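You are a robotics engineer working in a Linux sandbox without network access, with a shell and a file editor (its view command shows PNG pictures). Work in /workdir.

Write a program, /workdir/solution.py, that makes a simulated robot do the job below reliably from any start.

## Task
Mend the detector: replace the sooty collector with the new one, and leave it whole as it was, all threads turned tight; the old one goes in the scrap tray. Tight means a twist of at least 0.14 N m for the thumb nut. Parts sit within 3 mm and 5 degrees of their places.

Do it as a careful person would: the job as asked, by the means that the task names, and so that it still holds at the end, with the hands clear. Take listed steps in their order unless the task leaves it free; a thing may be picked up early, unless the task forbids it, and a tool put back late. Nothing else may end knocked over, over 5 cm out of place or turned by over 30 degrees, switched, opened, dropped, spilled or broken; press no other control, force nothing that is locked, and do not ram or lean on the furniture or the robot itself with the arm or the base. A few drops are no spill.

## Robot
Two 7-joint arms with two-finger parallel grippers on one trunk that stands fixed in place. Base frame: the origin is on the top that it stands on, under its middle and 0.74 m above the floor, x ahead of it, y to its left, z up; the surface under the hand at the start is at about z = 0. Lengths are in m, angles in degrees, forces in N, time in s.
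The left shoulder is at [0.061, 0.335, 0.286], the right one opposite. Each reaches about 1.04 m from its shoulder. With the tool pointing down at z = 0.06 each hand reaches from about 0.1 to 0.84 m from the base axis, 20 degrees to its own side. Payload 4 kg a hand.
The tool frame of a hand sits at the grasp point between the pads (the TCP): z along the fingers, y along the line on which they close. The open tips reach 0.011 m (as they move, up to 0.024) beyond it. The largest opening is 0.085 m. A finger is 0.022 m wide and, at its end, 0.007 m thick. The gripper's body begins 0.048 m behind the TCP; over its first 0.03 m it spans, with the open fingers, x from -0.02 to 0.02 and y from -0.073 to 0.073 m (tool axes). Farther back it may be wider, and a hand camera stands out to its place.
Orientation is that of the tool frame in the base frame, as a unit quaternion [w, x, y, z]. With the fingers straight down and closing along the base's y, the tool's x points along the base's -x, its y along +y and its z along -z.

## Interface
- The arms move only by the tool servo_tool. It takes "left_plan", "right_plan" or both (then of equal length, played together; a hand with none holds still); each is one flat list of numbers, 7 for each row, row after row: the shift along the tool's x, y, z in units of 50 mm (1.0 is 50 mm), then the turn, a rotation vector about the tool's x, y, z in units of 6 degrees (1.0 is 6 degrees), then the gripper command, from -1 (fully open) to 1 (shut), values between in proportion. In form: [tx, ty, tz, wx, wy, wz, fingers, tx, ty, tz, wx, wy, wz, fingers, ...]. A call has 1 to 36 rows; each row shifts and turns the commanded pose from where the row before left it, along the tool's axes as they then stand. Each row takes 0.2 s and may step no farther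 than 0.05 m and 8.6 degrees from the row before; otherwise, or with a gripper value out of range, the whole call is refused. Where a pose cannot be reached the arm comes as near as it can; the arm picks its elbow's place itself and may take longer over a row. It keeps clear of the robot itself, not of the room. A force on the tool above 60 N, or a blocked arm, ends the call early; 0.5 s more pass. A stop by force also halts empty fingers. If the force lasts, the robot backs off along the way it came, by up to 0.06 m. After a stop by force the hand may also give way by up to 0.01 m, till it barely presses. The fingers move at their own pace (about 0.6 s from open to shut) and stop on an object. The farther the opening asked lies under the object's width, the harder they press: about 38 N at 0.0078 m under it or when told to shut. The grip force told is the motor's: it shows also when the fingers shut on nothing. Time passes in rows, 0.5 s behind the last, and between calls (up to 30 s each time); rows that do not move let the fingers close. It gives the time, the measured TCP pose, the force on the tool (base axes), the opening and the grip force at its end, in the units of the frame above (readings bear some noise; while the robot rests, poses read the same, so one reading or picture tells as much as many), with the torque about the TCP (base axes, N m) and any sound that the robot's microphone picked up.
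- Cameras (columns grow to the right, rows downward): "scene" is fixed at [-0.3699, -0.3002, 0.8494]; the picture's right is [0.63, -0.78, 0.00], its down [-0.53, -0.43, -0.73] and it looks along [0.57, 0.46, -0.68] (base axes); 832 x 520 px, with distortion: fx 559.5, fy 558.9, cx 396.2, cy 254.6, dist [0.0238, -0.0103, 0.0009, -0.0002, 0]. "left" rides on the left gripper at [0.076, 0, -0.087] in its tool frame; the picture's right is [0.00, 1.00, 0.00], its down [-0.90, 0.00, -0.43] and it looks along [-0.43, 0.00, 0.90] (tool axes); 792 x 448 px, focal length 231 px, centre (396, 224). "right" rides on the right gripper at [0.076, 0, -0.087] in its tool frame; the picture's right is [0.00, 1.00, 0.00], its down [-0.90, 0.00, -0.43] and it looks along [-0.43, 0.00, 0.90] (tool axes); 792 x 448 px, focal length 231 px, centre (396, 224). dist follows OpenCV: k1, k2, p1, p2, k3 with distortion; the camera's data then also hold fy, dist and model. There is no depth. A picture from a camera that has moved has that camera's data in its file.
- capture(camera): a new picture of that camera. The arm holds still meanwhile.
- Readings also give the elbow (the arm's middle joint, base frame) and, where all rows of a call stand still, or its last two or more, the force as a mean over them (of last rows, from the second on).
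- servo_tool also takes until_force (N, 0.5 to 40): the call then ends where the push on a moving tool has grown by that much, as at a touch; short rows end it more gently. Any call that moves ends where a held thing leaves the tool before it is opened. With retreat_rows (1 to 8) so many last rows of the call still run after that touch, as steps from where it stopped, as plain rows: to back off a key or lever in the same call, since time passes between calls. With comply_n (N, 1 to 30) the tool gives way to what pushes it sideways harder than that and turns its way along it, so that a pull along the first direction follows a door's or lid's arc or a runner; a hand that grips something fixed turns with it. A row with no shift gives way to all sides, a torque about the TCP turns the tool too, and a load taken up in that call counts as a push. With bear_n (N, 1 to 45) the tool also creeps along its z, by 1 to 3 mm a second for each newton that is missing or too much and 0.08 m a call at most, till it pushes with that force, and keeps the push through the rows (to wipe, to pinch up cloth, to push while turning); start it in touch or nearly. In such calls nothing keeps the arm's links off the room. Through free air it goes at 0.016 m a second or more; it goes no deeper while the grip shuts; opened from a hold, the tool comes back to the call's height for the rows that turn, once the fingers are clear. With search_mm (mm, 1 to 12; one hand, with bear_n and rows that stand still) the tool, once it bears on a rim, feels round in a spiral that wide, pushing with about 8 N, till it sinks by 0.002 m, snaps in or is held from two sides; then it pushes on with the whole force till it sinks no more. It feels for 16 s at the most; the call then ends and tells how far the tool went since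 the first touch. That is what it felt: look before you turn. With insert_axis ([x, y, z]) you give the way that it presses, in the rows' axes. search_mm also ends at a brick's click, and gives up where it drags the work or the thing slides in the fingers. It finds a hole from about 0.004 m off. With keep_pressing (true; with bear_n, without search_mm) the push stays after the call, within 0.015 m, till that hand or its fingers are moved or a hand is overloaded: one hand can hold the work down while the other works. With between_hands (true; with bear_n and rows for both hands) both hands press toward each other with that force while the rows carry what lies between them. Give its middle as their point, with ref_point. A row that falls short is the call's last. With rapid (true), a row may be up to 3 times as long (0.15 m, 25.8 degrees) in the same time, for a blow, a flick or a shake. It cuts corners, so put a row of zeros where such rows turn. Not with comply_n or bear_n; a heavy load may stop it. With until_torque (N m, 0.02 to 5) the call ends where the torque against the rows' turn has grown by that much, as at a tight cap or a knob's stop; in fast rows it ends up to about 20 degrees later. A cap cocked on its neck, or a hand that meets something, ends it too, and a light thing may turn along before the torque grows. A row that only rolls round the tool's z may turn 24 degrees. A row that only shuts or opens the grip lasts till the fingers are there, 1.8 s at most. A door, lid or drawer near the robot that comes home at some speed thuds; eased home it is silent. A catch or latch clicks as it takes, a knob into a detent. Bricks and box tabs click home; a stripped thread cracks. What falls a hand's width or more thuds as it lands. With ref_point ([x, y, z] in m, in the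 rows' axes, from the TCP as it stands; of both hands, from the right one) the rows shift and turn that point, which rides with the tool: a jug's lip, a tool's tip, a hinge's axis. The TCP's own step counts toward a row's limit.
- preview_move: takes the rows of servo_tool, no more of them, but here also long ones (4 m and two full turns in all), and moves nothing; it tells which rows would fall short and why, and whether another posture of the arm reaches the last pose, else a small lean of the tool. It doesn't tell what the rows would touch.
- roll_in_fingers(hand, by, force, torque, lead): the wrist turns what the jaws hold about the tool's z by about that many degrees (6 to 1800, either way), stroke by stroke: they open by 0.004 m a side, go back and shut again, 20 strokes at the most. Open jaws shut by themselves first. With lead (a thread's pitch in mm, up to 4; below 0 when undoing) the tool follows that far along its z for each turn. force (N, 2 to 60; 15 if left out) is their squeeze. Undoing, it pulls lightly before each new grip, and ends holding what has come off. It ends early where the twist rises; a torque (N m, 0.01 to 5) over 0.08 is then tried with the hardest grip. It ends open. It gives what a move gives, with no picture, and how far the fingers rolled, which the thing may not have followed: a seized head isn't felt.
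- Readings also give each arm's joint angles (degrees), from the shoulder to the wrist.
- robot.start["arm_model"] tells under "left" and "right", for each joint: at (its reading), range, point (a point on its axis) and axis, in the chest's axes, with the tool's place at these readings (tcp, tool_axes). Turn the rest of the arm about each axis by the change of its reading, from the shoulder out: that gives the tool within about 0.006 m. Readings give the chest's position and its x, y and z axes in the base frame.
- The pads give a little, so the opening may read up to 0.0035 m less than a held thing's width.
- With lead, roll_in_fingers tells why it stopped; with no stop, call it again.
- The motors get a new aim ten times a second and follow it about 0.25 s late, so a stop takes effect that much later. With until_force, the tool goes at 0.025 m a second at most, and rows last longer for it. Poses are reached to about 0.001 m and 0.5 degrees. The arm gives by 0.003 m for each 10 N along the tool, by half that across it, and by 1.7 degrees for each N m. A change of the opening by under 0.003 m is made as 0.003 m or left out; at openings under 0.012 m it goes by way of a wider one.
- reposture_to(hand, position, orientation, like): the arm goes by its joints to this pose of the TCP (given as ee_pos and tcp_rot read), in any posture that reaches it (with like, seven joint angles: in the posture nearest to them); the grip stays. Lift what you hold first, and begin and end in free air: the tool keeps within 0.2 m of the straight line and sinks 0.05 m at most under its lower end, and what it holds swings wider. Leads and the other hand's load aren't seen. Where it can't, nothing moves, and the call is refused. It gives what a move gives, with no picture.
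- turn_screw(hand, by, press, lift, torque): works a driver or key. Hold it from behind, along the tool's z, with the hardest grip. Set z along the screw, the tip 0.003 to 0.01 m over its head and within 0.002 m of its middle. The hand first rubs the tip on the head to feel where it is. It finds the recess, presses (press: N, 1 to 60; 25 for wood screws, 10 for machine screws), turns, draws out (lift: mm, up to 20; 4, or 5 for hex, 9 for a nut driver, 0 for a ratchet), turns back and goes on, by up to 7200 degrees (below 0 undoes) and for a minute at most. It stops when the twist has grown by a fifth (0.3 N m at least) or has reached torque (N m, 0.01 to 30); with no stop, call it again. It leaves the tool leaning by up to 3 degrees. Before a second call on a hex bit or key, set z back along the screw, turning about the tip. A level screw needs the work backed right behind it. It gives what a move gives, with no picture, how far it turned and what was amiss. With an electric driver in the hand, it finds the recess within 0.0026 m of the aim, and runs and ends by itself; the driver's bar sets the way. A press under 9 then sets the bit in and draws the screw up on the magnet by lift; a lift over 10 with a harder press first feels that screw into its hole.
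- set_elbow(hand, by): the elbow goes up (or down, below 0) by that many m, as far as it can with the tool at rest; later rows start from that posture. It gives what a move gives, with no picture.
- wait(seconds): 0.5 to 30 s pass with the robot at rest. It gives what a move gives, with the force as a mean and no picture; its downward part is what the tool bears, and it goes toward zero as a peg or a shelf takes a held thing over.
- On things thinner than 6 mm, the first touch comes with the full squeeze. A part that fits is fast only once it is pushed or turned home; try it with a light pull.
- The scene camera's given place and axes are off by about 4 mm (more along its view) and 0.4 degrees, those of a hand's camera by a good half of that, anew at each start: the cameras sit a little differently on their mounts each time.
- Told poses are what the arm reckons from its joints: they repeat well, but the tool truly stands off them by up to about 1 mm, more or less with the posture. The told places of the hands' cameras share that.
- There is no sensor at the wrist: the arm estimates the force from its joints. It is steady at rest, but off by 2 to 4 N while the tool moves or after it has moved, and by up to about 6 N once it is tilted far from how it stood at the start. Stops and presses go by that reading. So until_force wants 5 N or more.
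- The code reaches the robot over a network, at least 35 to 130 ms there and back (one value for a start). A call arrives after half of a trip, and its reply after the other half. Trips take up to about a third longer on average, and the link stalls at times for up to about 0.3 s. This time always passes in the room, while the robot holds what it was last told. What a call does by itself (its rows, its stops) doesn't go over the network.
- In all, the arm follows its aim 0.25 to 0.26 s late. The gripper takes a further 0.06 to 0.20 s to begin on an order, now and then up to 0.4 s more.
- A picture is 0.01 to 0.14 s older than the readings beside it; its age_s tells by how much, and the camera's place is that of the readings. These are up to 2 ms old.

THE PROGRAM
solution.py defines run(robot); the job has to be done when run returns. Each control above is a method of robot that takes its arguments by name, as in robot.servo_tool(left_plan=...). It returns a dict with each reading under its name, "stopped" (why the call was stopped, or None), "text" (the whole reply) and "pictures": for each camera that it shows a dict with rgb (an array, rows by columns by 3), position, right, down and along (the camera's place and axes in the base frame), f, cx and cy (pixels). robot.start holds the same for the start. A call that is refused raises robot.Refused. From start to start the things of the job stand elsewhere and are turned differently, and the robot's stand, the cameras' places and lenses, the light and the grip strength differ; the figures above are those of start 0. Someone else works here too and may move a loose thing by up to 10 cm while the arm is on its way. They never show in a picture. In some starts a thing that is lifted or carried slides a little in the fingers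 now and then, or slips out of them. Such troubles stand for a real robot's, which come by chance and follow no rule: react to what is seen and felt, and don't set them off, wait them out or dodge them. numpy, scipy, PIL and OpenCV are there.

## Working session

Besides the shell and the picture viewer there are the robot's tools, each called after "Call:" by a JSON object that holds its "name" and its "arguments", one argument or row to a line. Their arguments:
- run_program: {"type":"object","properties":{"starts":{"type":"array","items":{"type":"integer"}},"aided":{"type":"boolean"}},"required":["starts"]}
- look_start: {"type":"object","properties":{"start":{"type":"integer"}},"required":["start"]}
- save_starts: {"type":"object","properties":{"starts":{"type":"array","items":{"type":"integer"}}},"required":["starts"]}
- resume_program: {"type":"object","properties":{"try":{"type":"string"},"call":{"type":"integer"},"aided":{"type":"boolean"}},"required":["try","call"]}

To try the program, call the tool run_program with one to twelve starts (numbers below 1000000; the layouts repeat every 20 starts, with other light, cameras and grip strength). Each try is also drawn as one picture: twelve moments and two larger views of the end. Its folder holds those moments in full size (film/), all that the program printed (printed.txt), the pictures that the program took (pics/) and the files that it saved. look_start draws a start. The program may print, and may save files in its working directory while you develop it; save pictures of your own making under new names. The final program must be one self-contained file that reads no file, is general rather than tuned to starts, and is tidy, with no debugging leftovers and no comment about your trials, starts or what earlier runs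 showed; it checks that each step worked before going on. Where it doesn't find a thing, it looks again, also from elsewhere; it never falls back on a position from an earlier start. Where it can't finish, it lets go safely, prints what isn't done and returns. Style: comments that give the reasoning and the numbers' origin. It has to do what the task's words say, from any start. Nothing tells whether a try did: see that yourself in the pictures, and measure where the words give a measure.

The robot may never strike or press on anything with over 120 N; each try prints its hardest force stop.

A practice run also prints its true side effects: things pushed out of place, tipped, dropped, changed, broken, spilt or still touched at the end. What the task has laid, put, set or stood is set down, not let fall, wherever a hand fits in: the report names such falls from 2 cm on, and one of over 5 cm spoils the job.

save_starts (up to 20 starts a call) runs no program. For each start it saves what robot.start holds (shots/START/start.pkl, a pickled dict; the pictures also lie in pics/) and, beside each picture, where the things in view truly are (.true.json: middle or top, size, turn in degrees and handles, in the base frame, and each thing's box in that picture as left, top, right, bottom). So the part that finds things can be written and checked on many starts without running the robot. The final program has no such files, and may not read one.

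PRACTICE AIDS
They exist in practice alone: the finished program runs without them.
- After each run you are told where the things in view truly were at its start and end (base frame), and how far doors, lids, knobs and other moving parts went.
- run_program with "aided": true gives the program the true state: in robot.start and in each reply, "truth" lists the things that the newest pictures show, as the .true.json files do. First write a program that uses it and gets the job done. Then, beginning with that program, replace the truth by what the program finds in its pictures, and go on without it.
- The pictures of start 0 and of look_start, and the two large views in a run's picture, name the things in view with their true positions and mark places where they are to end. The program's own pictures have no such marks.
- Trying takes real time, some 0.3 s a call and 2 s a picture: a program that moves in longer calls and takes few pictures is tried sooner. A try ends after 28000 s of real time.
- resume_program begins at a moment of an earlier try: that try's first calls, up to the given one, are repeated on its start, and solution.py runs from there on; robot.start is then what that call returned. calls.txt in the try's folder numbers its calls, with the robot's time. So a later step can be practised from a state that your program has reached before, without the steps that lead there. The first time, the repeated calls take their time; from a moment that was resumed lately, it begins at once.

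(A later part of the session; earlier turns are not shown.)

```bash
            else:
                leads = self.leads(part, self.look_from(lookout, 0.22))
            for lead in leads:
                if all(apart(lead, place) > 0.01 for place in tried):
                    tried.append(lead)
                    part.place = lead
                    spots = bench.footings(part, part.spot, 0.02, 0.001)
                    if self.sight(part, self.look_from(part.spot, part.top + 0.06, count=2), spots):
                        for seat in bench.seats(part):
                            rise = part.place[2] - kind.seat
                            if apart(seat, part.place) < 0.004 and abs(rise) < (0.008 if kind is NUT else 0.004):
                                self.seat(part, seat)
                        return
        raise Failure(f"could not find the {part.name}")

    # -- Taking and setting down -------------------------------------------------------------------

    def gap(self, kind, tilt=0.0):
        """The opening to come down with: 0.009 a side is ample for a part seen from near."""
        return (2 * kind.radius if tilt else kind.width) + 0.018

    def reach_for(self, part, choose):
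        """Bring the open fingers down around a part in one of the ways that `choose` gives for its
        place. Returns that option and whether the part was measured well."""
        hand, bench, kind = self.hand, self.bench, part.kind
        for _ in range(6):
            planned = part.place
            hand.set_opening(self.gap(kind, planned[4]))
            stack = [p for p in bench.parts if p.seated and apart(part.place, bench.centre) < 0.06 and part.top > 0.07]
            option = self.approach(choose(planned), HOVER, without=(part, *stack))
            if not option:
                raise Failure(f"found no clear way to the {part.name}")
            above, pose = hand.look(), option.pose
            moved = [p for p in bench.parts if p is not part and not p.seated and vanished(above, p.kind, p.place)]
            if moved:
                self.search(moved[0])
                continue
            if not part.seated:
                if not self.sight(part, [above], Patch(part.spot, 0.02, 0.001).spots(part.spot[2])):
                    raise Lost
                turned = wrap(part.place[3] - planned[3])
                if part.place[4] != planned[4] or apart(part.place, planned) > 0.006 or abs(turned) > 12:
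                    continue
                pose = np.r_[part.place[:3] + turn(turned) @ (pose - planned)[:3], pose[3] + turned, pose[4]]
            hand.move(raised(pose, pose[2] + HOVER - 0.012))
            # The tips may graze the table 0.002 early; anything higher is in the way.
            hand.feel(pose[2], force=10, step=0.005, over=pose)
            if hand.pose[2] < pose[2] + 0.003:
                if part.seated or part.place[4]:
                    return option._replace(pose=pose), False
                # A second look, as it may have been moved meanwhile; the two give its height too.
                beside = hand.look()
                if not vanished(beside, kind, part.place):
                    place, agree = fit([above, beside], kind, part.place)
                    exact = agree > 0.35 and apart(place, part.place) < 0.003 and abs(place[2]) < 0.006
                    part.place = place if exact else part.place
                    return option._replace(pose=pose), exact
            hand.move(raised(pose, pose[2] + HOVER))
        raise Failure(f"could not get the fingers around the {part.name}")

    def grip(self, part, option, measured):
        hand, kind, place = self.hand, part.kind, part.place
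        hand.set_opening(None)
        widths = [2 * radius for radius, _, _ in kind.sections] if place[4] else [kind.width]
        if not min(widths) - 0.0025 < hand.opening < max(widths) + 0.0025:
            self.back_off(kind)
            raise Lost
        hand.read(self.robot.wait(seconds=0.5))
        if part.seated:
            part.seat_yaw = place[3] = option.pose[3]
        foot = orientation(hand.pose).T @ (place[:3] - hand.pose[:3])
        foot[1] = 0.0       # the jaws centre it
        if place[4]:
            tilt = np.copysign(place[4], option.tilt or 90 - abs(wrap(place[3] - hand.pose[3])))
            self.load = Load(part, foot, 0.0, hand.pose[4] - tilt, option.tilt)
        else:
            self.load = Load(part, foot, place[3] - option.pose[3], hand.pose[4], 0.0, measured and not option.pose[4])
        hand.holding = True

    def back_off(self, kind):
        self.hand.set_opening(max(self.hand.opening, kind.width) + 0.018)
        self.load = None
        self.hand.move(raised(self.hand.pose, self.hand.pose[2] + HOVER), step=0.02)

    def take(self, part, pitch):
        """Grip a part and draw it straight up till it is clear, even should it slide in the fingers."""
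        hand, kind = self.hand, part.kind
        if kind is NUT and part.seated:
            self.unscrew(part)
        else:
            self.grip(part, *self.reach_for(part, lambda place: grasps(kind, place, pitch)))
        foot = self.load.place(hand.pose)[2]
        rise = max(self.bench.height_under(part, part.spot) - foot, 0) + kind.reach + 0.005
        if hand.feel(hand.pose[2] + rise, force=20, step=0.005):
            self.back_off(kind)
            raise Lost
        part.seated = False

    def set_down(self, pose):
        """Lower the load from above a pose till it stands, and let go."""
        hand, load = self.hand, self.load
        level = load.part.kind.spot(load.place(pose))[2]
        hand.feel(pose[2] - 0.015, step=0.004, over=pose)
        load.part.place = raised(load.released(hand.pose), level + load.part.kind.span(load.tilt)[0])
        self.back_off(load.part.kind)

    def park(self, pitch=0.0):
        """Set the load on a free piece of table from which it can be taken on."""
        hand, load, bench, kind = self.hand, self.load, self.bench, self.load.part.kind
        room, spots, options = bench.room(load.part), bench.patch.xy[::8, ::8].reshape(-1, 2), []
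        length = PLATE_SIZE[0] - PLATE_SIZE[1] if kind is PLATE else kind.height * (load.tilt % 180 != 0)
        for yaw in yaws(0, 30):
            spine = np.outer((-0.5, 0, 0.5), length * heading(yaw)[:2])
            spare = bench.patch.lookup(room, spots[:, None] + spine).min(axis=1) - kind.radius - 0.005
            # Near the detector, but each mm of room around the part is worth 3 mm of way.
            costs = np.linalg.norm(spots - bench.centre, axis=1) - 3 * np.minimum(spare, 0.025)
            options += [Option(10 * cost, load.pose((*spot, 0.0), yaw))
                        for cost, spot in zip(costs[spare > 0], spots[spare > 0]) if cost < 0.45]
        gap, clearance = self.gap(kind, load.tilt), self.clearance()
        points = hand_points(gap)

        def leads_on(pose):
            """Whether the next grasp, which turns it further or delivers it, has room there."""
            return any(hand.may_reach(o.pose) and clearance.of(points, raised(o.pose, o.pose[2] + 0.002)) >= 0.01
                       for o in grasps(kind, load.released(pose), pitch)
                       if (abs(o.tilt) < abs(load.tilt) if load.tilt else o.pose[4] == pitch))

        as_wanted = load.tilt == 0 and abs(load.pitch - pitch) < 1.5
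        option = self.approach(options, kind.reach + 0.008, gap, suits=lambda pose: as_wanted or leads_on(pose))
        if not option:
            raise Failure(f"found no place to set down the {load.part.name}")
        self.set_down(option.pose)

    def carry(self, part, deliver=None, pitch=0.0):
        """Take a part and hand it to `deliver`, or else stand it on the table. If it gets lost it is
        searched for; if it can't be delivered the way it is held, it is set down and taken afresh."""
        for _ in range(12):
            try:
                self.take(part, pitch)
                upright = self.load.tilt == 0
                if deliver and deliver():
                    return
                self.park(pitch)
                if upright and not deliver:
                    return
            except Lost:
                if self.load:
                    part.place, self.load = self.load.place(self.hand.pose), None
                self.search(part)
        raise Failure(f"could not keep hold of the {part.name}")

    # -- The scrap tray ----------------------------------------------------------------------------

    def tray_options(self, load):
        centre, yaw = self.bench.tray
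        spots = [(x, y) for x in (-0.025, 0, 0.025) for y in (-0.012, 0, 0.012)]
        return [Option(20 * np.hypot(*spot), load.pose((*(centre + turn(yaw)[:2, :2] @ spot), TRAY_FLOOR), turned))
                for spot in spots for turned in yaws(0, 30)]

    def pitch_for_tray(self):
        """The least lean of the fingers on the old collector at which the arm can reach the tray."""
        clearance, points = self.clearance(), hand_points(self.gap(SOOTY))
        for pitch in sorted(LEANS, key=abs):
            foot = -hold(SOOTY, 0.0, pitch, 0.0)[0] @ turn(0, 180 + pitch)
            poses = [option.pose for option in self.tray_options(Load(self.old, foot, 0.0, pitch))]
            if sum(self.hand.may_reach(p) and clearance.of(points, raised(p, p[2] + 0.01)) >= 0.007 for p in poses) >= 6:
                return pitch
        raise Failure("the scrap tray is out of reach")

    def set_in_tray(self):
        for _ in range(4):
            before = self.bench.tray[0]
            option = self.approach(self.tray_options(self.load), 0.07, self.gap(SOOTY))
            if not option:
                return False
            self.find_tray([self.hand.look()])
            if apart(self.bench.tray[0], before) < 0.01:
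                self.set_down(option.pose)
                return True
        return False

    def scrapped(self):
        """Look whether the old collector is in the tray."""
        views = self.look_from(self.old.spot, 0.16)
        self.find_tray(views)
        if not self.sight(self.old, views, Patch(self.old.spot, 0.02, 0.001).spots(TRAY_FLOOR)):
            self.search(self.old)
        return self.bench.patch.lookup(self.bench.in_tray(), self.old.spot)

    def scrap(self):
        """See to it that the old collector is in the tray."""
        for _ in range(4):
            if not self.old.seated and self.scrapped():
                return
            self.carry(self.old, self.set_in_tray, self.pitch_for_tray())
        raise Failure("the sooty collector does not stay in the tray")

    # -- Fitting -----------------------------------------------------------------------------------

    def load_has_slid(self):
        """Whether the part's top now shows over 0.0012 from where it was taken to be. The camera
        looks in at a slant, so sliding down the fingers shows as a shift by two thirds as much."""
        view, kind = self.hand.look(), self.load.part.kind
        believed = guess = self.load.place(self.hand.pose)
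        if kind is not PLATE:
            lid = believed[2] + kind.height - 0.001
            spots = Patch(believed, 0.004, 0.001).spots(*(lid + np.arange(-kind.reach, 0.012, 0.002)))
            best = best_places([view], kind.lid, spots, [(0.0, 0.0)])[0][1]
            # The point at the believed height that lies in the same line of sight.
            ray = best[:3] + kind.height * UP - view.eye
            guess = np.r_[(view.eye + ray * (believed[2] + kind.height - view.eye[2]) / ray[2])[:2], believed[2:]]
        place, agree = fit([view], kind, guess)
        return apart(place, believed) > 0.0012 or (kind is PLATE and agree < 0.5)

    def fit_on(self, spot, turned):
        """Lower the load onto a spot of the detector, with the hand at one of these (cost, yaw).
        False if it won't go down or has slid in the fingers; the hand is then above it again."""
        hand, load, bench, kind = self.hand, self.load, self.bench, self.load.part.kind
        if not load.exact:
            return False
        entry = bench.height_under(load.part, spot)
        lift = kind.reach + 0.004
        option = self.approach([Option(cost, load.pose(raised(spot, entry + 0.004), yaw)) for cost, yaw in turned],
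                               lift, self.gap(kind), [p for p in bench.parts if p.seated])
        if not option:
            raise Failure(f"found no clear way to the detector with the {load.part.name}")
        pose = load.pose(spot, option.pose[3])
        for _ in range(3):
            if self.load_has_slid():
                break
            # The joints stick by up to 1 mm, so the aim is corrected twice on the way down.
            for height in (0.004, 0.0):
                hand.move(raised(pose, option.pose[2] + height))
            # A chamfer that guides the part feels like a touch at first, but gives way to twice that.
            for force in (TOUCH + 1, 2 * TOUCH + 2):
                if hand.pose[2] - pose[2] > 0.0015:
                    hand.feel(pose[2] - 0.005, force, step=0.0025, over=pose)
            if hand.pose[2] - pose[2] > 0.0015:
                hand.play([hand.row()] * 2, bear_n=8, search_mm=4)
            if abs(hand.pose[2] - pose[2]) < 0.0025 and apart(hand.pose, pose) < 0.003 and not self.load_has_slid():
                return True
            hand.feel(option.pose[2] + lift, force=25, step=0.005)
            hand.move(raised(pose, option.pose[2] + lift))
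        return False

    def stack(self, part):
        """Put a part on the detector's axis, if it can be done turned the way it was."""

        def deliver():
            first = part.seat_yaw - self.load.yaw
            turned = [(3 * (abs(wrap(yaw - first)) > 1), yaw) for yaw in yaws(first, 180 if part.kind is PLATE else 15)]
            if not self.fit_on(np.r_[self.bench.centre, part.kind.seat], turned):
                return False
            self.back_off(part.kind)
            self.seat(part, self.bench.centre)
            return True

        self.carry(part, deliver)

    # -- The thumb nuts ----------------------------------------------------------------------------

    def sweep(self, stud):
        """The widest turn, up to 188 degrees, that the hand can make on a stud: its pose at the end
        from which it tightens, and the angle. The height is that of the hold on a loose nut; the
        pads then cover enough of the head all the way down its thread."""
        hand, points = self.hand, hand_points(self.gap(NUT))
        clearance = self.clearance(*[p for p in self.bench.parts if p.seated])
        pose = np.array([*stud[:2], NUT_LOOSE + NUT.height - NUT.reach + TIPS, hand.pose[3], 0.0])
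        middle = pose[3] - hand.wrist_turn(pose)
        for rows in (8, 6, 4, 2):
            for shift in (0, -1, 1, -2, 2, -3, 3, -4, 4):
                poses = [np.r_[pose[:3], middle + STROKE * (shift + rows / 2 - row), 0] for row in range(rows + 1)]
                if all(hand.may_reach(p) and clearance.of(points, p) >= 0.004 for p in poses):
                    if hand.can_follow([raised(hand.pose, 0.25), raised(poses[0], 0.25), poses[0], poses[-1]]):
                        return poses[0], STROKE * rows
        raise Failure("there is no room to turn a thumb nut")

    def unscrew(self, nut):
        """Turn a nut off its stud. A light pull before each new grip tells when it is free, so a
        loose nut is never let go; ends holding it."""
        hand = self.hand
        pose, angle = self.sweep(nut.place)
        pose[3] -= angle
        self.reach_for(nut, lambda _: [Option(0.0, pose)])
        for _ in range(int(2 * THREAD / angle)):
            hand.twist(-angle)
            if hand.stopped:
                raise Failure(f"the {nut.name} would not turn: {hand.stopped}")
            if not hand.feel(pose[2] + 0.006, force=8, step=0.003):
                self.load = Load(nut, np.array([0, 0, pose[2] - NUT_LOOSE]), 0.0, 0.0)
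                return
            hand.wind_back(pose, NUT.width + 0.009)
        raise Failure(f"the {nut.name} does not come off")

    def tighten(self, pose, angle):
        """Turn the nut between the fingers till it is tight; returns how far, None if it never is.
        Side loads can feign a rise of the twist, so it has to come early in two slow strokes running."""
        hand, turned, firm, slow = self.hand, 0.0, 0, False
        while firm < 2 and turned < 1.6 * THREAD:
            stroke = hand.twist(min(angle, 80), 5, until_torque=TIGHT) if slow else hand.twist(angle, until_torque=TIGHT)
            turned += max(stroke, 5)
            firm = firm + 1 if slow and hand.stopped and stroke < 35 else 0
            slow = bool(hand.stopped)
            hand.wind_back(pose, NUT.width + 0.009)
        self.back_off(NUT)
        return turned if firm == 2 else None

    def screw_on(self, nut, stud):
        def deliver():
            pose, angle = self.sweep(stud)
            if not self.fit_on(np.r_[stud, NUT_LOOSE], [(0, pose[3])]):
                return False
            self.load = None
            self.seat(nut, stud)
            turned = self.tighten(pose, angle)
            if turned is None or turned < 0.7 * THREAD:
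                raise Lost      # it has missed its thread or jammed on it, so it has to come off again
            return True

        self.carry(nut, deliver)

    def retighten(self, nut):
        """Drawing down one end of the plate may ease the other."""
        pose, angle = self.sweep(nut.place)
        self.reach_for(nut, lambda _: [Option(0.0, pose)])
        if self.tighten(pose, angle) is None:
            raise Failure(f"the {nut.name} does not come tight")

    # -- From start to end -------------------------------------------------------------------------

    def steps(self):
        return [
            ("finding the parts", self.survey),
            ("taking off the first nut", lambda: self.carry(self.nuts[0])),
            ("taking off the second nut", lambda: self.carry(self.nuts[1])),
            ("taking off the clamp plate", lambda: self.carry(self.plate)),
            ("taking off the chimney", lambda: self.carry(self.chimney)),
            ("taking off the insulator ring", lambda: self.carry(self.ring)),
            ("scrapping the sooty collector", self.scrap),
            ("fitting the new collector", lambda: self.stack(self.new)),
            ("fitting the insulator ring", lambda: self.stack(self.ring)),
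            ("fitting the chimney", lambda: self.stack(self.chimney)),
            ("fitting the clamp plate", lambda: self.stack(self.plate)),
            ("screwing on the first nut", lambda: self.screw_on(self.nuts[0], self.bench.studs[0])),
            ("screwing on the second nut", lambda: self.screw_on(self.nuts[1], self.bench.studs[1])),
            ("tightening the first nut again", lambda: self.retighten(self.nuts[0])),
            ("checking the scrap tray", self.scrap),
        ]

    def withdraw(self):
        """Set down whatever is still in the fingers, on free table or else right below, and rise clear."""
        hand = self.hand
        for put_down in (self.park, lambda: self.set_down(raised(hand.pose, 0.02))):
            if self.load:
                with suppress(Failure, Lost, self.robot.Refused):
                    put_down()
                self.load = self.load if hand.holding else None
        with suppress(Failure, self.robot.Refused):
            hand.set_opening(min(hand.opening + 0.018, 0.085))
            hand.feel(max(hand.pose[2], 0.25), force=20, step=0.02)


def run(robot):
    job = Job(robot)
    steps = job.steps()
    for number, (name, step) in enumerate(steps):
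        try:
            step()
        except (Failure, Lost, robot.Refused) as reason:
            print(f"Stopped while {name}: {str(reason) or 'a part went missing'}.")
            print("Not done:", "; ".join(later for later, _ in steps[number:]) + ".")
            break
    else:
        print("The collector is replaced, both nuts are tight and the old collector is in the tray.")
    job.withdraw()
EOF
sed -i 's/^from dataclasses import dataclass, replace/from contextlib import suppress\nfrom dataclasses import dataclass, replace/' src/a_head.py
sed -i 's/\[a-f\]/[a-g]/' build.sh dev/mock.py; ./build.sh && python -m pyflakes solution.py 2>/dev/null | head
```

```text
1426 solution.py
```

```bash
cd /workdir && cat build.sh && wc -l src/*.py dev/*.py && cat src/a_head.py src/b_parts.py
```

```text
#!/bin/bash
cd /workdir; cat src/[a-g]_*.py "$@" > solution.py; python -m py_compile solution.py && wc -l solution.py
    58 src/a_head.py
    64 src/b_parts.py
   299 src/c_vision.py
   169 src/d_hand.py
   155 src/e_bench.py
   100 src/f_grasp.py
   581 src/g_job.py
    64 dev/base.py
    32 dev/data.py
    11 dev/e1.py
    37 dev/e10.py
    13 dev/e11.py
    21 dev/e12.py
    22 dev/e13.py
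    15 dev/e14.py
    39 dev/e15.py
    18 dev/e2.py
    14 dev/e3.py
     8 dev/e4.py
    21 dev/e5.py
    35 dev/e6.py
    14 dev/e7.py
    24 dev/e8.py
    28 dev/e9.py
   122 dev/mock.py
    15 dev/mont.py
    55 dev/shim.py
    14 dev/util.py
    55 dev/v1.py
    25 dev/v2.py
    23 dev/vis.py
  2151 total
"""Replace the sooty collector of the flame detector and put the detector together again.

From the bottom up the detector is: base, lower insulator ring, collector, upper ring, chimney,
clamp plate and two thumb nuts. One hand takes it apart down to the collector, stands the parts on
bare table, sets the old collector into the scrap tray and builds the stack up again on the new one.
All places come from the camera on that hand. Lengths are in m and angles in degrees.
"""
from contextlib import suppress
from dataclasses import dataclass, replace
from functools import cached_property, lru_cache
from typing import NamedTuple

import cv2
import numpy as np
from scipy import ndimage
from scipy.optimize import least_squares
from scipy.spatial.transform import Rotation

UP = np.array([0.0, 0.0, 1.0])


class Failure(Exception):
    """A step that could not be done; the text says which."""


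class Lost(Exception):
    """The part is not, or no longer, between the fingers."""


def turn(yaw, tilt=0.0):
    """The rotation by `tilt` about y and then by `yaw` about z: it leans z toward that yaw."""
    (cy, ct), (sy, st) = np.cos(np.radians([yaw, tilt])), np.sin(np.radians([yaw, tilt]))
    return np.array([[cy * ct, -sy, cy * st], [sy * ct, cy, sy * st], [-st, 0.0, ct]])


def heading(degrees):
    """The level unit vectors at these angles from the base's x."""
    a = np.radians(degrees)
    return np.stack([np.cos(a), np.sin(a), np.zeros_like(a)], axis=-1)


def wrap(degrees, period=360.0):
    return (degrees + period / 2) % period - period / 2


def unit(vectors):
    return vectors / np.maximum(np.linalg.norm(vectors, axis=-1, keepdims=True), 1e-12)


def raised(pose, z):
    """The same point, place or pose at another height."""
    return np.r_[pose[:2], z, pose[3:]]


def apart(a, b):
    """The distance of two points as seen from above."""
    return float(np.hypot(a[0] - b[0], a[1] - b[1]))


# ------------------------------------------------------------------------------------------------
# The parts. Sizes were measured with the hand camera and the jaws; heights count from a part's foot.
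# A part's place is (x, y, z, yaw, tilt): the middle of its foot, and how its axis leans.
# ------------------------------------------------------------------------------------------------

@dataclass(frozen=True)
class Kind:
    sections: tuple    # coaxial cylinders as (radius, from, to); the jaws hold the last
    width: float       # what the jaws read when they hold it upright
    reach: float       # how far below its top the fingertips may go, short of a shoulder or the table
    seat: float        # the height of its foot when it is in place on the detector
    channel: str       # the colour channel in which its top stands out
    rims: tuple = ()   # circles on its top face: (radius, +1 if it gets brighter outward, else -1)
    foot_bore: float = 0.0
    tilts: tuple = (0.0,)   # at which it can rest: on its foot, on two of its edges, on its top

    @property
    def height(self):
        return max(top for _, _, top in self.sections)

    @property
    def radius(self):
        return max(radius for radius, _, _ in self.sections)

    @property
    def lid(self):
        """Its top face alone, for where the rest is hidden."""
        return replace(self, sections=((self.rims[1][0], self.height - 0.001, self.height),), foot_bore=0.0)

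    def span(self, tilt):
        """How far it reaches below and above the middle of its foot at a tilt."""
        side, _, up = turn(0, tilt)[:, 2]
        corners = [h * up + s * radius * side for radius, *ends in self.sections for h in ends for s in (-1, 1)]
        return -min(corners), max(corners)

    def resting(self, spot, yaw=0.0, tilt=0.0):
        """Its place when it rests with its middle over a spot (x, y, z) of a level face."""
        back = self.height / 2 * turn(yaw, tilt)[:2, 2]
        return np.array([*(spot[:2] - back), spot[2] + self.span(tilt)[0], yaw, tilt])

    def spot(self, place):
        """The reverse of `resting`."""
        ahead = self.height / 2 * turn(*place[3:])[:2, 2]
        return np.array([*(place[:2] + ahead), place[2] - self.span(place[4])[0]])


NUT = Kind(((0.006, 0, 0.006), (0.011, 0.004, 0.014)), width=0.0216, reach=0.0115, seat=0.090,
           channel="warm", rims=((0.0032, 1), (0.0105, -1)), foot_bore=0.0034, tilts=(0.0, 40.0, 90.0, 180.0))
PLATE = Kind(((0.021, 0, 0.010),), width=0.042, reach=0.0095, seat=0.080, channel="brass")
CHIMNEY = Kind(((0.022, 0, 0.030), (0.014, 0.020, 0.066)), width=0.028, reach=0.032, seat=0.050,
               channel="grey", rims=((0.0094, 1), (0.013, -1)), foot_bore=0.017, tilts=(0.0, 90.0, 102.5, 180.0))
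RING = Kind(((0.015, 0, 0.014),), width=0.0292, reach=0.012, seat=0.059,
            channel="grey", rims=((0.0082, 1), (0.0149, -1)), foot_bore=0.0082, tilts=(0.0, 90.0))
COLLECTOR = Kind(((0.013, 0.008, 0.011), (0.008, 0, 0.044)), width=0.0152, reach=0.029, seat=0.048,
                 channel="grey", rims=((0.00485, 1), (0.0072, -1)), foot_bore=0.005, tilts=(0.0, 98.5, 180.0))
SOOTY = replace(COLLECTOR, rims=((0.00485, 1), (0.0076, 1)))      # darker than what lies around it

PLATE_SIZE = np.array([0.128, 0.042])       # its "radius" above is half its width
BLOCK_SIZE, BLOCK_TOP = np.array([0.140, 0.064]), 0.030
STUD_OFFSET = 0.050       # each stud from the detector's axis
NUT_LOOSE = 0.096         # the foot of a nut that is off its thread and rests on the stud's plain tip
TRAY_SIZE, TRAY_RIM, TRAY_FLOOR = np.array([0.130, 0.100]), 0.026, 0.004
```

```bash
cd /workdir && cat src/c_vision.py
```

```text
# ------------------------------------------------------------------------------------------------
# Seeing. There is no depth, but the parts' shapes and the heights of what they rest on are known,
# so their edges are drawn into the picture for each place in question and compared with it.
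# ------------------------------------------------------------------------------------------------

EDGE_FLOOR = 0.015
EDGE, BORE, FLAT = range(3)     # along a line of a part, a picture shows: an edge, a dark hole, no edge


class Patch:
    """A level grid of points around a centre; rows run along y, columns along x."""

    def __init__(self, centre, half, step):
        self.step = step
        n = int(np.ceil(half / step))
        self.origin = np.array(centre[:2], float) - n * step
        line = np.arange(2 * n + 1) * step
        self.xy = np.stack(np.meshgrid(line, line), axis=-1) + self.origin

    def at(self, z):
        return np.dstack([self.xy, np.full(self.xy.shape[:2], z)])

    def spots(self, *heights):
        return np.vstack([self.at(z).reshape(-1, 3) for z in heights])

    def lookup(self, grid, points):
        """The values of a grid over this patch at the nearest cells to these points."""
        cell = np.clip(np.rint((points[..., :2] - self.origin) / self.step), 0, len(grid) - 1).astype(int)
        return grid[cell[..., 1], cell[..., 0]]

    def disc(self, radius):
        size = 2 * int(round(radius / self.step)) + 1
        return cv2.getStructuringElement(cv2.MORPH_ELLIPSE, (size, size))


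class View:
    """A picture of the hand camera. `mount` is how the camera truly sits against its told place:
    a shift and a rotation vector in the camera's axes, one array shared by all views of a hand."""

    def __init__(self, picture, mount, table_colour=None):
        rgb = picture["rgb"].astype(np.float32)
        # The grey table fills most of the upper half of a picture, so it sets white and exposure.
        self.table_colour = np.median(rgb[:220], axis=(0, 1)) if table_colour is None else table_colour
        self.rgb = rgb / self.table_colour.astype(np.float32)
        r, g, b = np.moveaxis(self.rgb, 2, 0)
        self.channels = {"grey": (r + g + b) / 3, "brass": (r + g) / 2 - b, "red": r - g, "warm": (r + g - b) / 2}
        grey = cv2.GaussianBlur(self.channels["grey"], (0, 0), 1.2)
        slope = np.hypot(cv2.Sobel(grey, cv2.CV_32F, 1, 0), cv2.Sobel(grey, cv2.CV_32F, 0, 1)) / 8
        tint = cv2.GaussianBlur(np.hypot(self.channels["brass"], self.channels["red"]), (0, 0), 1.5)
        # Shadows and sheen change the table by under 2 % a pixel; the gripper is under 40 % as bright.
        self.channels["plain"] = np.float32((slope < 0.02 * np.maximum(grey, 0.7)) & (tint < 0.15) & (grey > 0.4))
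        self.told = np.array(picture["position"], float)
        axes = np.array([picture["right"], picture["down"], picture["along"]]).T
        self.axes = Rotation.from_matrix(axes).as_matrix()
        self.focal, self.centre = picture["f"], np.array([picture["cx"], picture["cy"]])
        self.mount = mount

    @property
    def eye(self):
        return self.told + self.axes @ self.mount[:3]

    def project(self, points):
        q = (points - self.eye) @ (self.axes @ Rotation.from_rotvec(self.mount[3:]).as_matrix())
        return q[..., :2] / np.maximum(q[..., 2:], 1e-3) * self.focal + self.centre

    def sample(self, channel, points):
        """A channel at a 2-D array of points; NaN where they lie outside the picture."""
        uv = self.project(points).astype(np.float32)
        return cv2.remap(self.channels[channel], uv[..., 0], uv[..., 1], cv2.INTER_CUBIC,
                         borderMode=cv2.BORDER_CONSTANT, borderValue=np.nan)

    def pixel(self, point):
        """The width of a pixel at this point."""
        return float(np.linalg.norm(point - self.eye)) / self.focal

    @cached_property
    def edges(self):
        """Four numbers a pixel: the direction across an edge with its angle doubled, so that it is
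        the same whichever side is brighter, and the plain direction toward the brighter side."""
        smooth = cv2.GaussianBlur(np.sqrt(self.rgb), (0, 0), 0.6)     # the root lifts dark parts
        dx, dy = (cv2.Sobel(smooth, cv2.CV_32F, *order) / 8 for order in ((1, 0), (0, 1)))
        doubled = np.dstack([(dx * dx - dy * dy).mean(axis=2), (2 * dx * dy).mean(axis=2)])
        slope = np.linalg.norm(doubled, axis=2, keepdims=True) ** 0.5
        # Against the steepest slope nearby only an edge's crest counts in full, and grain hardly at all.
        scale = cv2.dilate(slope, np.ones((3, 3)))[..., None] + EDGE_FLOOR
        return np.float32(np.dstack([unit(doubled) * slope, dx.mean(axis=2), dy.mean(axis=2)]) / scale)


def outline(kind, place, eye):
    """What shows of a round part from the eye: points counted from its foot, their tangents and
    their roles. A circle's tangents run anticlockwise as seen from the eye."""
    axes = turn(*place[3:])
    eye = axes.T @ (eye - place[:3])
    lines = []

    def circle(radius, h, role):
        out = heading(np.linspace(0, 360, 8 + int(radius / 0.0007), endpoint=False))
        lines.append((radius * out + h * UP, np.cross(UP, out) * np.sign(eye[2] - h), np.full(len(out), role)))

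    (bore, _), (rim, _) = kind.rims
    circle(bore, kind.height, BORE)
    circle(kind.foot_bore, 0.0, BORE)
    if rim - bore > 0.006:
        circle(bore + 0.003, kind.height, FLAT)      # where a nut on its head would show its collar
    for radius, low, high in kind.sections:
        circle(radius, low, EDGE)
        circle(radius, high, EDGE)
        if np.linalg.norm(unit(eye)[:2]) > 0.35:     # its sides, unless it is seen end on
            along = np.outer(np.arange(low + 0.002, high, 0.003), UP)
            for side in np.outer((-radius, radius), unit(np.cross(UP, eye))):
                lines.append((side + along, np.tile(UP, (len(along), 1)), np.full(len(along), EDGE)))
    points, tangents, roles = (np.concatenate(column) for column in zip(*lines))
    rays = points[:, None] + np.geomspace(0.001, 0.06, 14)[:, None] * unit(eye - points)[:, None]
    out, h = np.hypot(rays[..., 0], rays[..., 1]), rays[..., 2]
    shown = ~np.any([(out < r - 0.0002) & (h > low) & (h < high) for r, low, high in kind.sections], axis=(0, 2))
    return points[shown] @ axes.T, tangents[shown] @ axes.T, roles[shown]


def match(view, kind, spots, yaw, tilt):
    """For each of these spots, which lie close together: how well a part resting there would match,
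    from 0 (as by chance) to 1 (sharp edges all along its outline, and its bore dark)."""
    middle = spots.mean(axis=0)
    place = kind.resting(middle, yaw, tilt)
    points, tangents, roles = outline(kind, place, view.eye)
    points = points + place[:3]
    across = unit(view.project(points + 0.001 * tangents) - view.project(points))[:, ::-1] * [-1, 1]
    doubled = np.c_[across[:, 0] ** 2 - across[:, 1] ** 2, 2 * across.prod(axis=1)]
    wanted = np.c_[doubled * (1.0 * (roles == EDGE) - (roles == FLAT))[:, None], across * (roles == BORE)[:, None]]
    uv = np.float32(view.project(points + (spots - middle)[:, None]))
    found = cv2.remap(view.edges, uv[..., 0], uv[..., 1], cv2.INTER_LINEAR)
    return found.reshape(len(spots), -1) @ wanted.ravel() / np.sum(roles != FLAT)


def best_places(views, kind, spots, attitudes, count=1):
    """The (score, place) that match all the views best, at least 0.015 apart."""
    tiles = np.unique(np.floor((spots - spots.min(axis=0)) / 0.05), axis=0, return_inverse=True)[1].ravel()
    scores = np.zeros((len(spots), len(attitudes)))
    for tile in np.unique(tiles):
        for column, attitude in enumerate(attitudes):
            scores[tiles == tile, column] = np.mean(
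                [match(view, kind, spots[tiles == tile], *attitude) for view in views], axis=0)
    found = []
    for _ in range(count):
        row, column = np.unravel_index(scores.argmax(), scores.shape)
        found.append((float(scores[row, column]), kind.resting(spots[row], *attitudes[column])))
        scores[np.linalg.norm(spots - spots[row], axis=1) < 0.015] = -1
    return found


def find_rectangle(mask, patch, size):
    """Where a rectangle is best filled by the mask and clear of it all round: (score, point, yaw)."""
    border = 0.012
    local = Patch((0, 0), np.hypot(*size) / 2 + 2 * border, patch.step).xy
    best = (-1.0, None, None)
    for yaw in np.arange(0, 180, 4.0):
        outside = (np.abs(local @ turn(yaw)[:2, :2]) - size / 2).max(axis=-1)
        inner, outer = outside < 0, (outside > border / 2) & (outside < 1.5 * border)
        kernel = (inner / inner.sum() - outer / outer.sum()).astype(np.float32)
        score = cv2.filter2D(mask.astype(np.float32), -1, kernel, borderType=cv2.BORDER_CONSTANT)
        cell = np.unravel_index(score.argmax(), score.shape)
        if score[cell] > best[0]:
            best = (float(score[cell]), patch.xy[cell], yaw)
    return best


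def tinted(view, patch, z, channel, sign):
    """1 where the plane at height z is strongly coloured (blue plate, red tray), else 0;
    a half where the black gripper or the picture's border hides it."""
    points = patch.at(z)
    grey, tint = (np.nan_to_num(view.sample(name, points)) for name in ("grey", channel))
    return np.where(sign * tint > 0.6 * grey + 0.05, 1.0, np.where(grey < 0.4, 0.5, 0.0))


def locate(views, kind, spots, count=1):
    """The likeliest (score, place) of a part that rests on one of these spots in any of its ways."""
    low, high = spots.min(axis=0), spots.max(axis=0)
    if kind is not PLATE:
        # From afar the rims are 8 pixels in radius, and 10 degrees move them by little over one.
        step = 20.0 if (high - low)[:2].max() > 0.1 else 10.0
        attitudes = [(yaw, tilt) for tilt in kind.tilts for yaw in (np.arange(0, 360, step) if tilt % 180 else [0.0])]
        return best_places(views, kind, spots, attitudes, count)
    patch, found = Patch((low + high) / 2, (high - low)[:2].max() / 2 + 0.09, 0.003), []
    for z in np.unique(spots[:, 2]):
        blue = np.mean([tinted(view, patch, z + PLATE.height, "brass", -1) for view in views], axis=0)
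        score, point, yaw = find_rectangle(blue, patch, PLATE_SIZE)
        found.append((0.7 * score, np.array([*point, z, yaw, 0.0])))     # on the scale of the other scores
    return [max(found, key=lambda entry: entry[0])]


def top_edges(kind, view, place):
    """The edges by which an upright part is measured: points, outward normals and signs."""
    top = place[2] + kind.height
    if kind.rims:
        normals = heading(np.arange(0, 360, 7.5))
        points = [raised(place[:3], top) + radius * normals for radius, _ in kind.rims]
        signs = np.repeat([sign for _, sign in kind.rims], len(normals))
        return np.vstack(points), np.tile(normals, (len(points), 1)), signs
    points, normals = [], []
    for quarter, count in enumerate((10, 24, 10, 24)):
        normal, along = heading(place[3] + 90.0 * quarter), heading(place[3] + 90.0 * quarter + 90)
        out, length = np.roll(PLATE_SIZE, quarter) / 2
        middle = place[:3] + out * normal
        # The plate's sides are blue too: where one faces the camera, blue ends at its lower edge.
        middle[2] = place[2] if normal @ (view.eye - middle) > 0 else top
        points.append(middle + np.linspace(-0.9, 0.9, count)[:, None] * length * along)
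        normals.append(np.tile(normal, (count, 1)))
    return np.vstack(points), np.vstack(normals), np.ones(68)


class Edges:
    """The picture's edges next to those of a part's top, looked for within `reach` across them."""

    def __init__(self, view, kind, place, reach):
        self.view, self.kind = view, kind
        points, normals, self.signs = top_edges(kind, view, place)
        step, margin = 0.0001, 8
        offsets = np.arange(-round(reach / step) - margin, round(reach / step) + margin + 1) * step
        profiles = view.sample(kind.channel, points[:, None] + offsets[:, None] * normals[:, None])
        slopes = np.nan_to_num(ndimage.gaussian_filter1d(profiles, 3, axis=1, order=1, mode="nearest"))
        slopes = (slopes * self.signs[:, None])[:, margin:-margin]
        best = slopes.argmax(axis=1)
        found = points + offsets[best + margin, None] * normals
        self.pixels = view.project(found)
        self.across = unit(view.project(found + step * np.cross(UP, normals)) - self.pixels)[:, ::-1] * [1, -1]
        self.outward = np.sign(((view.project(found + step * normals) - self.pixels) * self.across).sum(axis=1))
        # An edge counts in full from 8 % of the table's brightness a pixel; grain makes about 2 %.
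        contrast = slopes.max(axis=1) / step * view.pixel(points[0])
        self.weights = np.clip(contrast / 0.08, 0, 1) * ((best > 0) & (best < slopes.shape[1] - 1))

    def misses(self, place, bloom):
        """In pixels. Blur makes bright faces look wider all round, by `bloom` pixels."""
        drawn = self.view.project(top_edges(self.kind, self.view, place)[0])
        return ((drawn - self.pixels) * self.across).sum(axis=1) - bloom * self.signs * self.outward

    def residuals(self, place, bloom):
        """Damped beyond a third of a pixel, so that stray edges pull no harder than good ones."""
        misses = self.misses(place, bloom)
        return self.weights * misses / np.sqrt(1 + np.abs(misses) / 0.3)

    def agreement(self, place, bloom):
        return float(np.mean(self.weights * (np.abs(self.misses(place, bloom)) < 0.7)))


def fit(views, kind, place):
    """Refine an upright part's place on the edges of its top; also gives the share that agree.
    One view can't tell height from distance, so the height is set free only with several."""
    start = np.array([*place[:4], 0.0])
    doubt = np.array([0.02, 0.02, 0.001 if len(views) > 1 else 0.00001, 20.0, 0.3])
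    x = start
    for reach in (0.002, 0.0012) if kind.rims else (0.006, 0.003, 0.0012):
        edges = [Edges(view, kind, x, reach) for view in views]
        x = least_squares(lambda v: np.concatenate([e.residuals(v, v[4]) for e in edges] + [(v - start) / doubt]),
                          x, x_scale=doubt).x
    return np.r_[x[:4], 0.0], float(np.mean([e.agreement(x, x[4]) for e in edges]))


def calibrate(views, centre, yaw):
    """Fit the camera's mount together with the places of both nuts and the chimney.

    Turning the hand about the vertical shows the mount's sideways error; the studs' known
    distance gives the scale and with it the camera's height. Returns the three points and the
    share of edges that agree.
    """
    kinds, mount = (NUT, NUT, CHIMNEY), views[0].mount
    points = [centre + side * STUD_OFFSET * heading(yaw)[:2] for side in (-1, 1, 0)]
    # Each picture alone first, as the raw mount may be off by more than an edge search reaches.
    edges = []
    for view in views:
        for kind, point in zip(kinds, points):
            spots = Patch(point, 0.012, 0.001).spots(kind.seat + kind.height - 0.001)
            guess = best_places([view], kind.lid, spots, [(0.0, 0.0)])[0][1]
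            edges.append(Edges(view, kind, fit([view], kind, guess)[0], 0.0012))

    def places(x):
        mount[:] = x[:6]
        return [np.array([*x[6 + 2 * i:8 + 2 * i], kind.seat, 0]) for i, kind in enumerate(kinds)] * len(views)

    def residuals(x):
        span = np.linalg.norm(x[6:8] - x[8:10]) - 2 * STUD_OFFSET
        priors = np.r_[x[:3] / 0.004, x[3:6] / 0.005, span / 0.00005, x[12] / 0.3]
        return np.concatenate([e.residuals(place, x[12]) for e, place in zip(edges, places(x))] + [priors])

    x = least_squares(residuals, np.r_[mount, np.ravel(points), 0], x_scale=np.r_[np.full(12, 0.001), 0.3]).x
    agree = np.mean([e.agreement(place, x[12]) for e, place in zip(edges, places(x))])
    return x[6:12].reshape(3, 2), float(agree)


def bare_table(view, patch, seed):
    """Where the picture shows plain grey table that hangs together with the cells in `seed`."""
    plain = np.uint8(np.nan_to_num(view.sample("plain", patch.at(0.0))) > 0.5)
    # Opening cuts the narrow necks through which the table would leak into other pale faces.
    _, labels = cv2.connectedComponents(cv2.morphologyEx(plain, cv2.MORPH_OPEN, patch.disc(0.010)))
    return np.isin(labels, np.unique(labels[seed])) & (labels > 0)


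def vanished(view, kind, place):
    """Whether the picture shows plain table where an upright part's top should be."""
    return np.nan_to_num(view.sample("plain", top_edges(kind, view, place)[0][None])).mean() > 0.9
```

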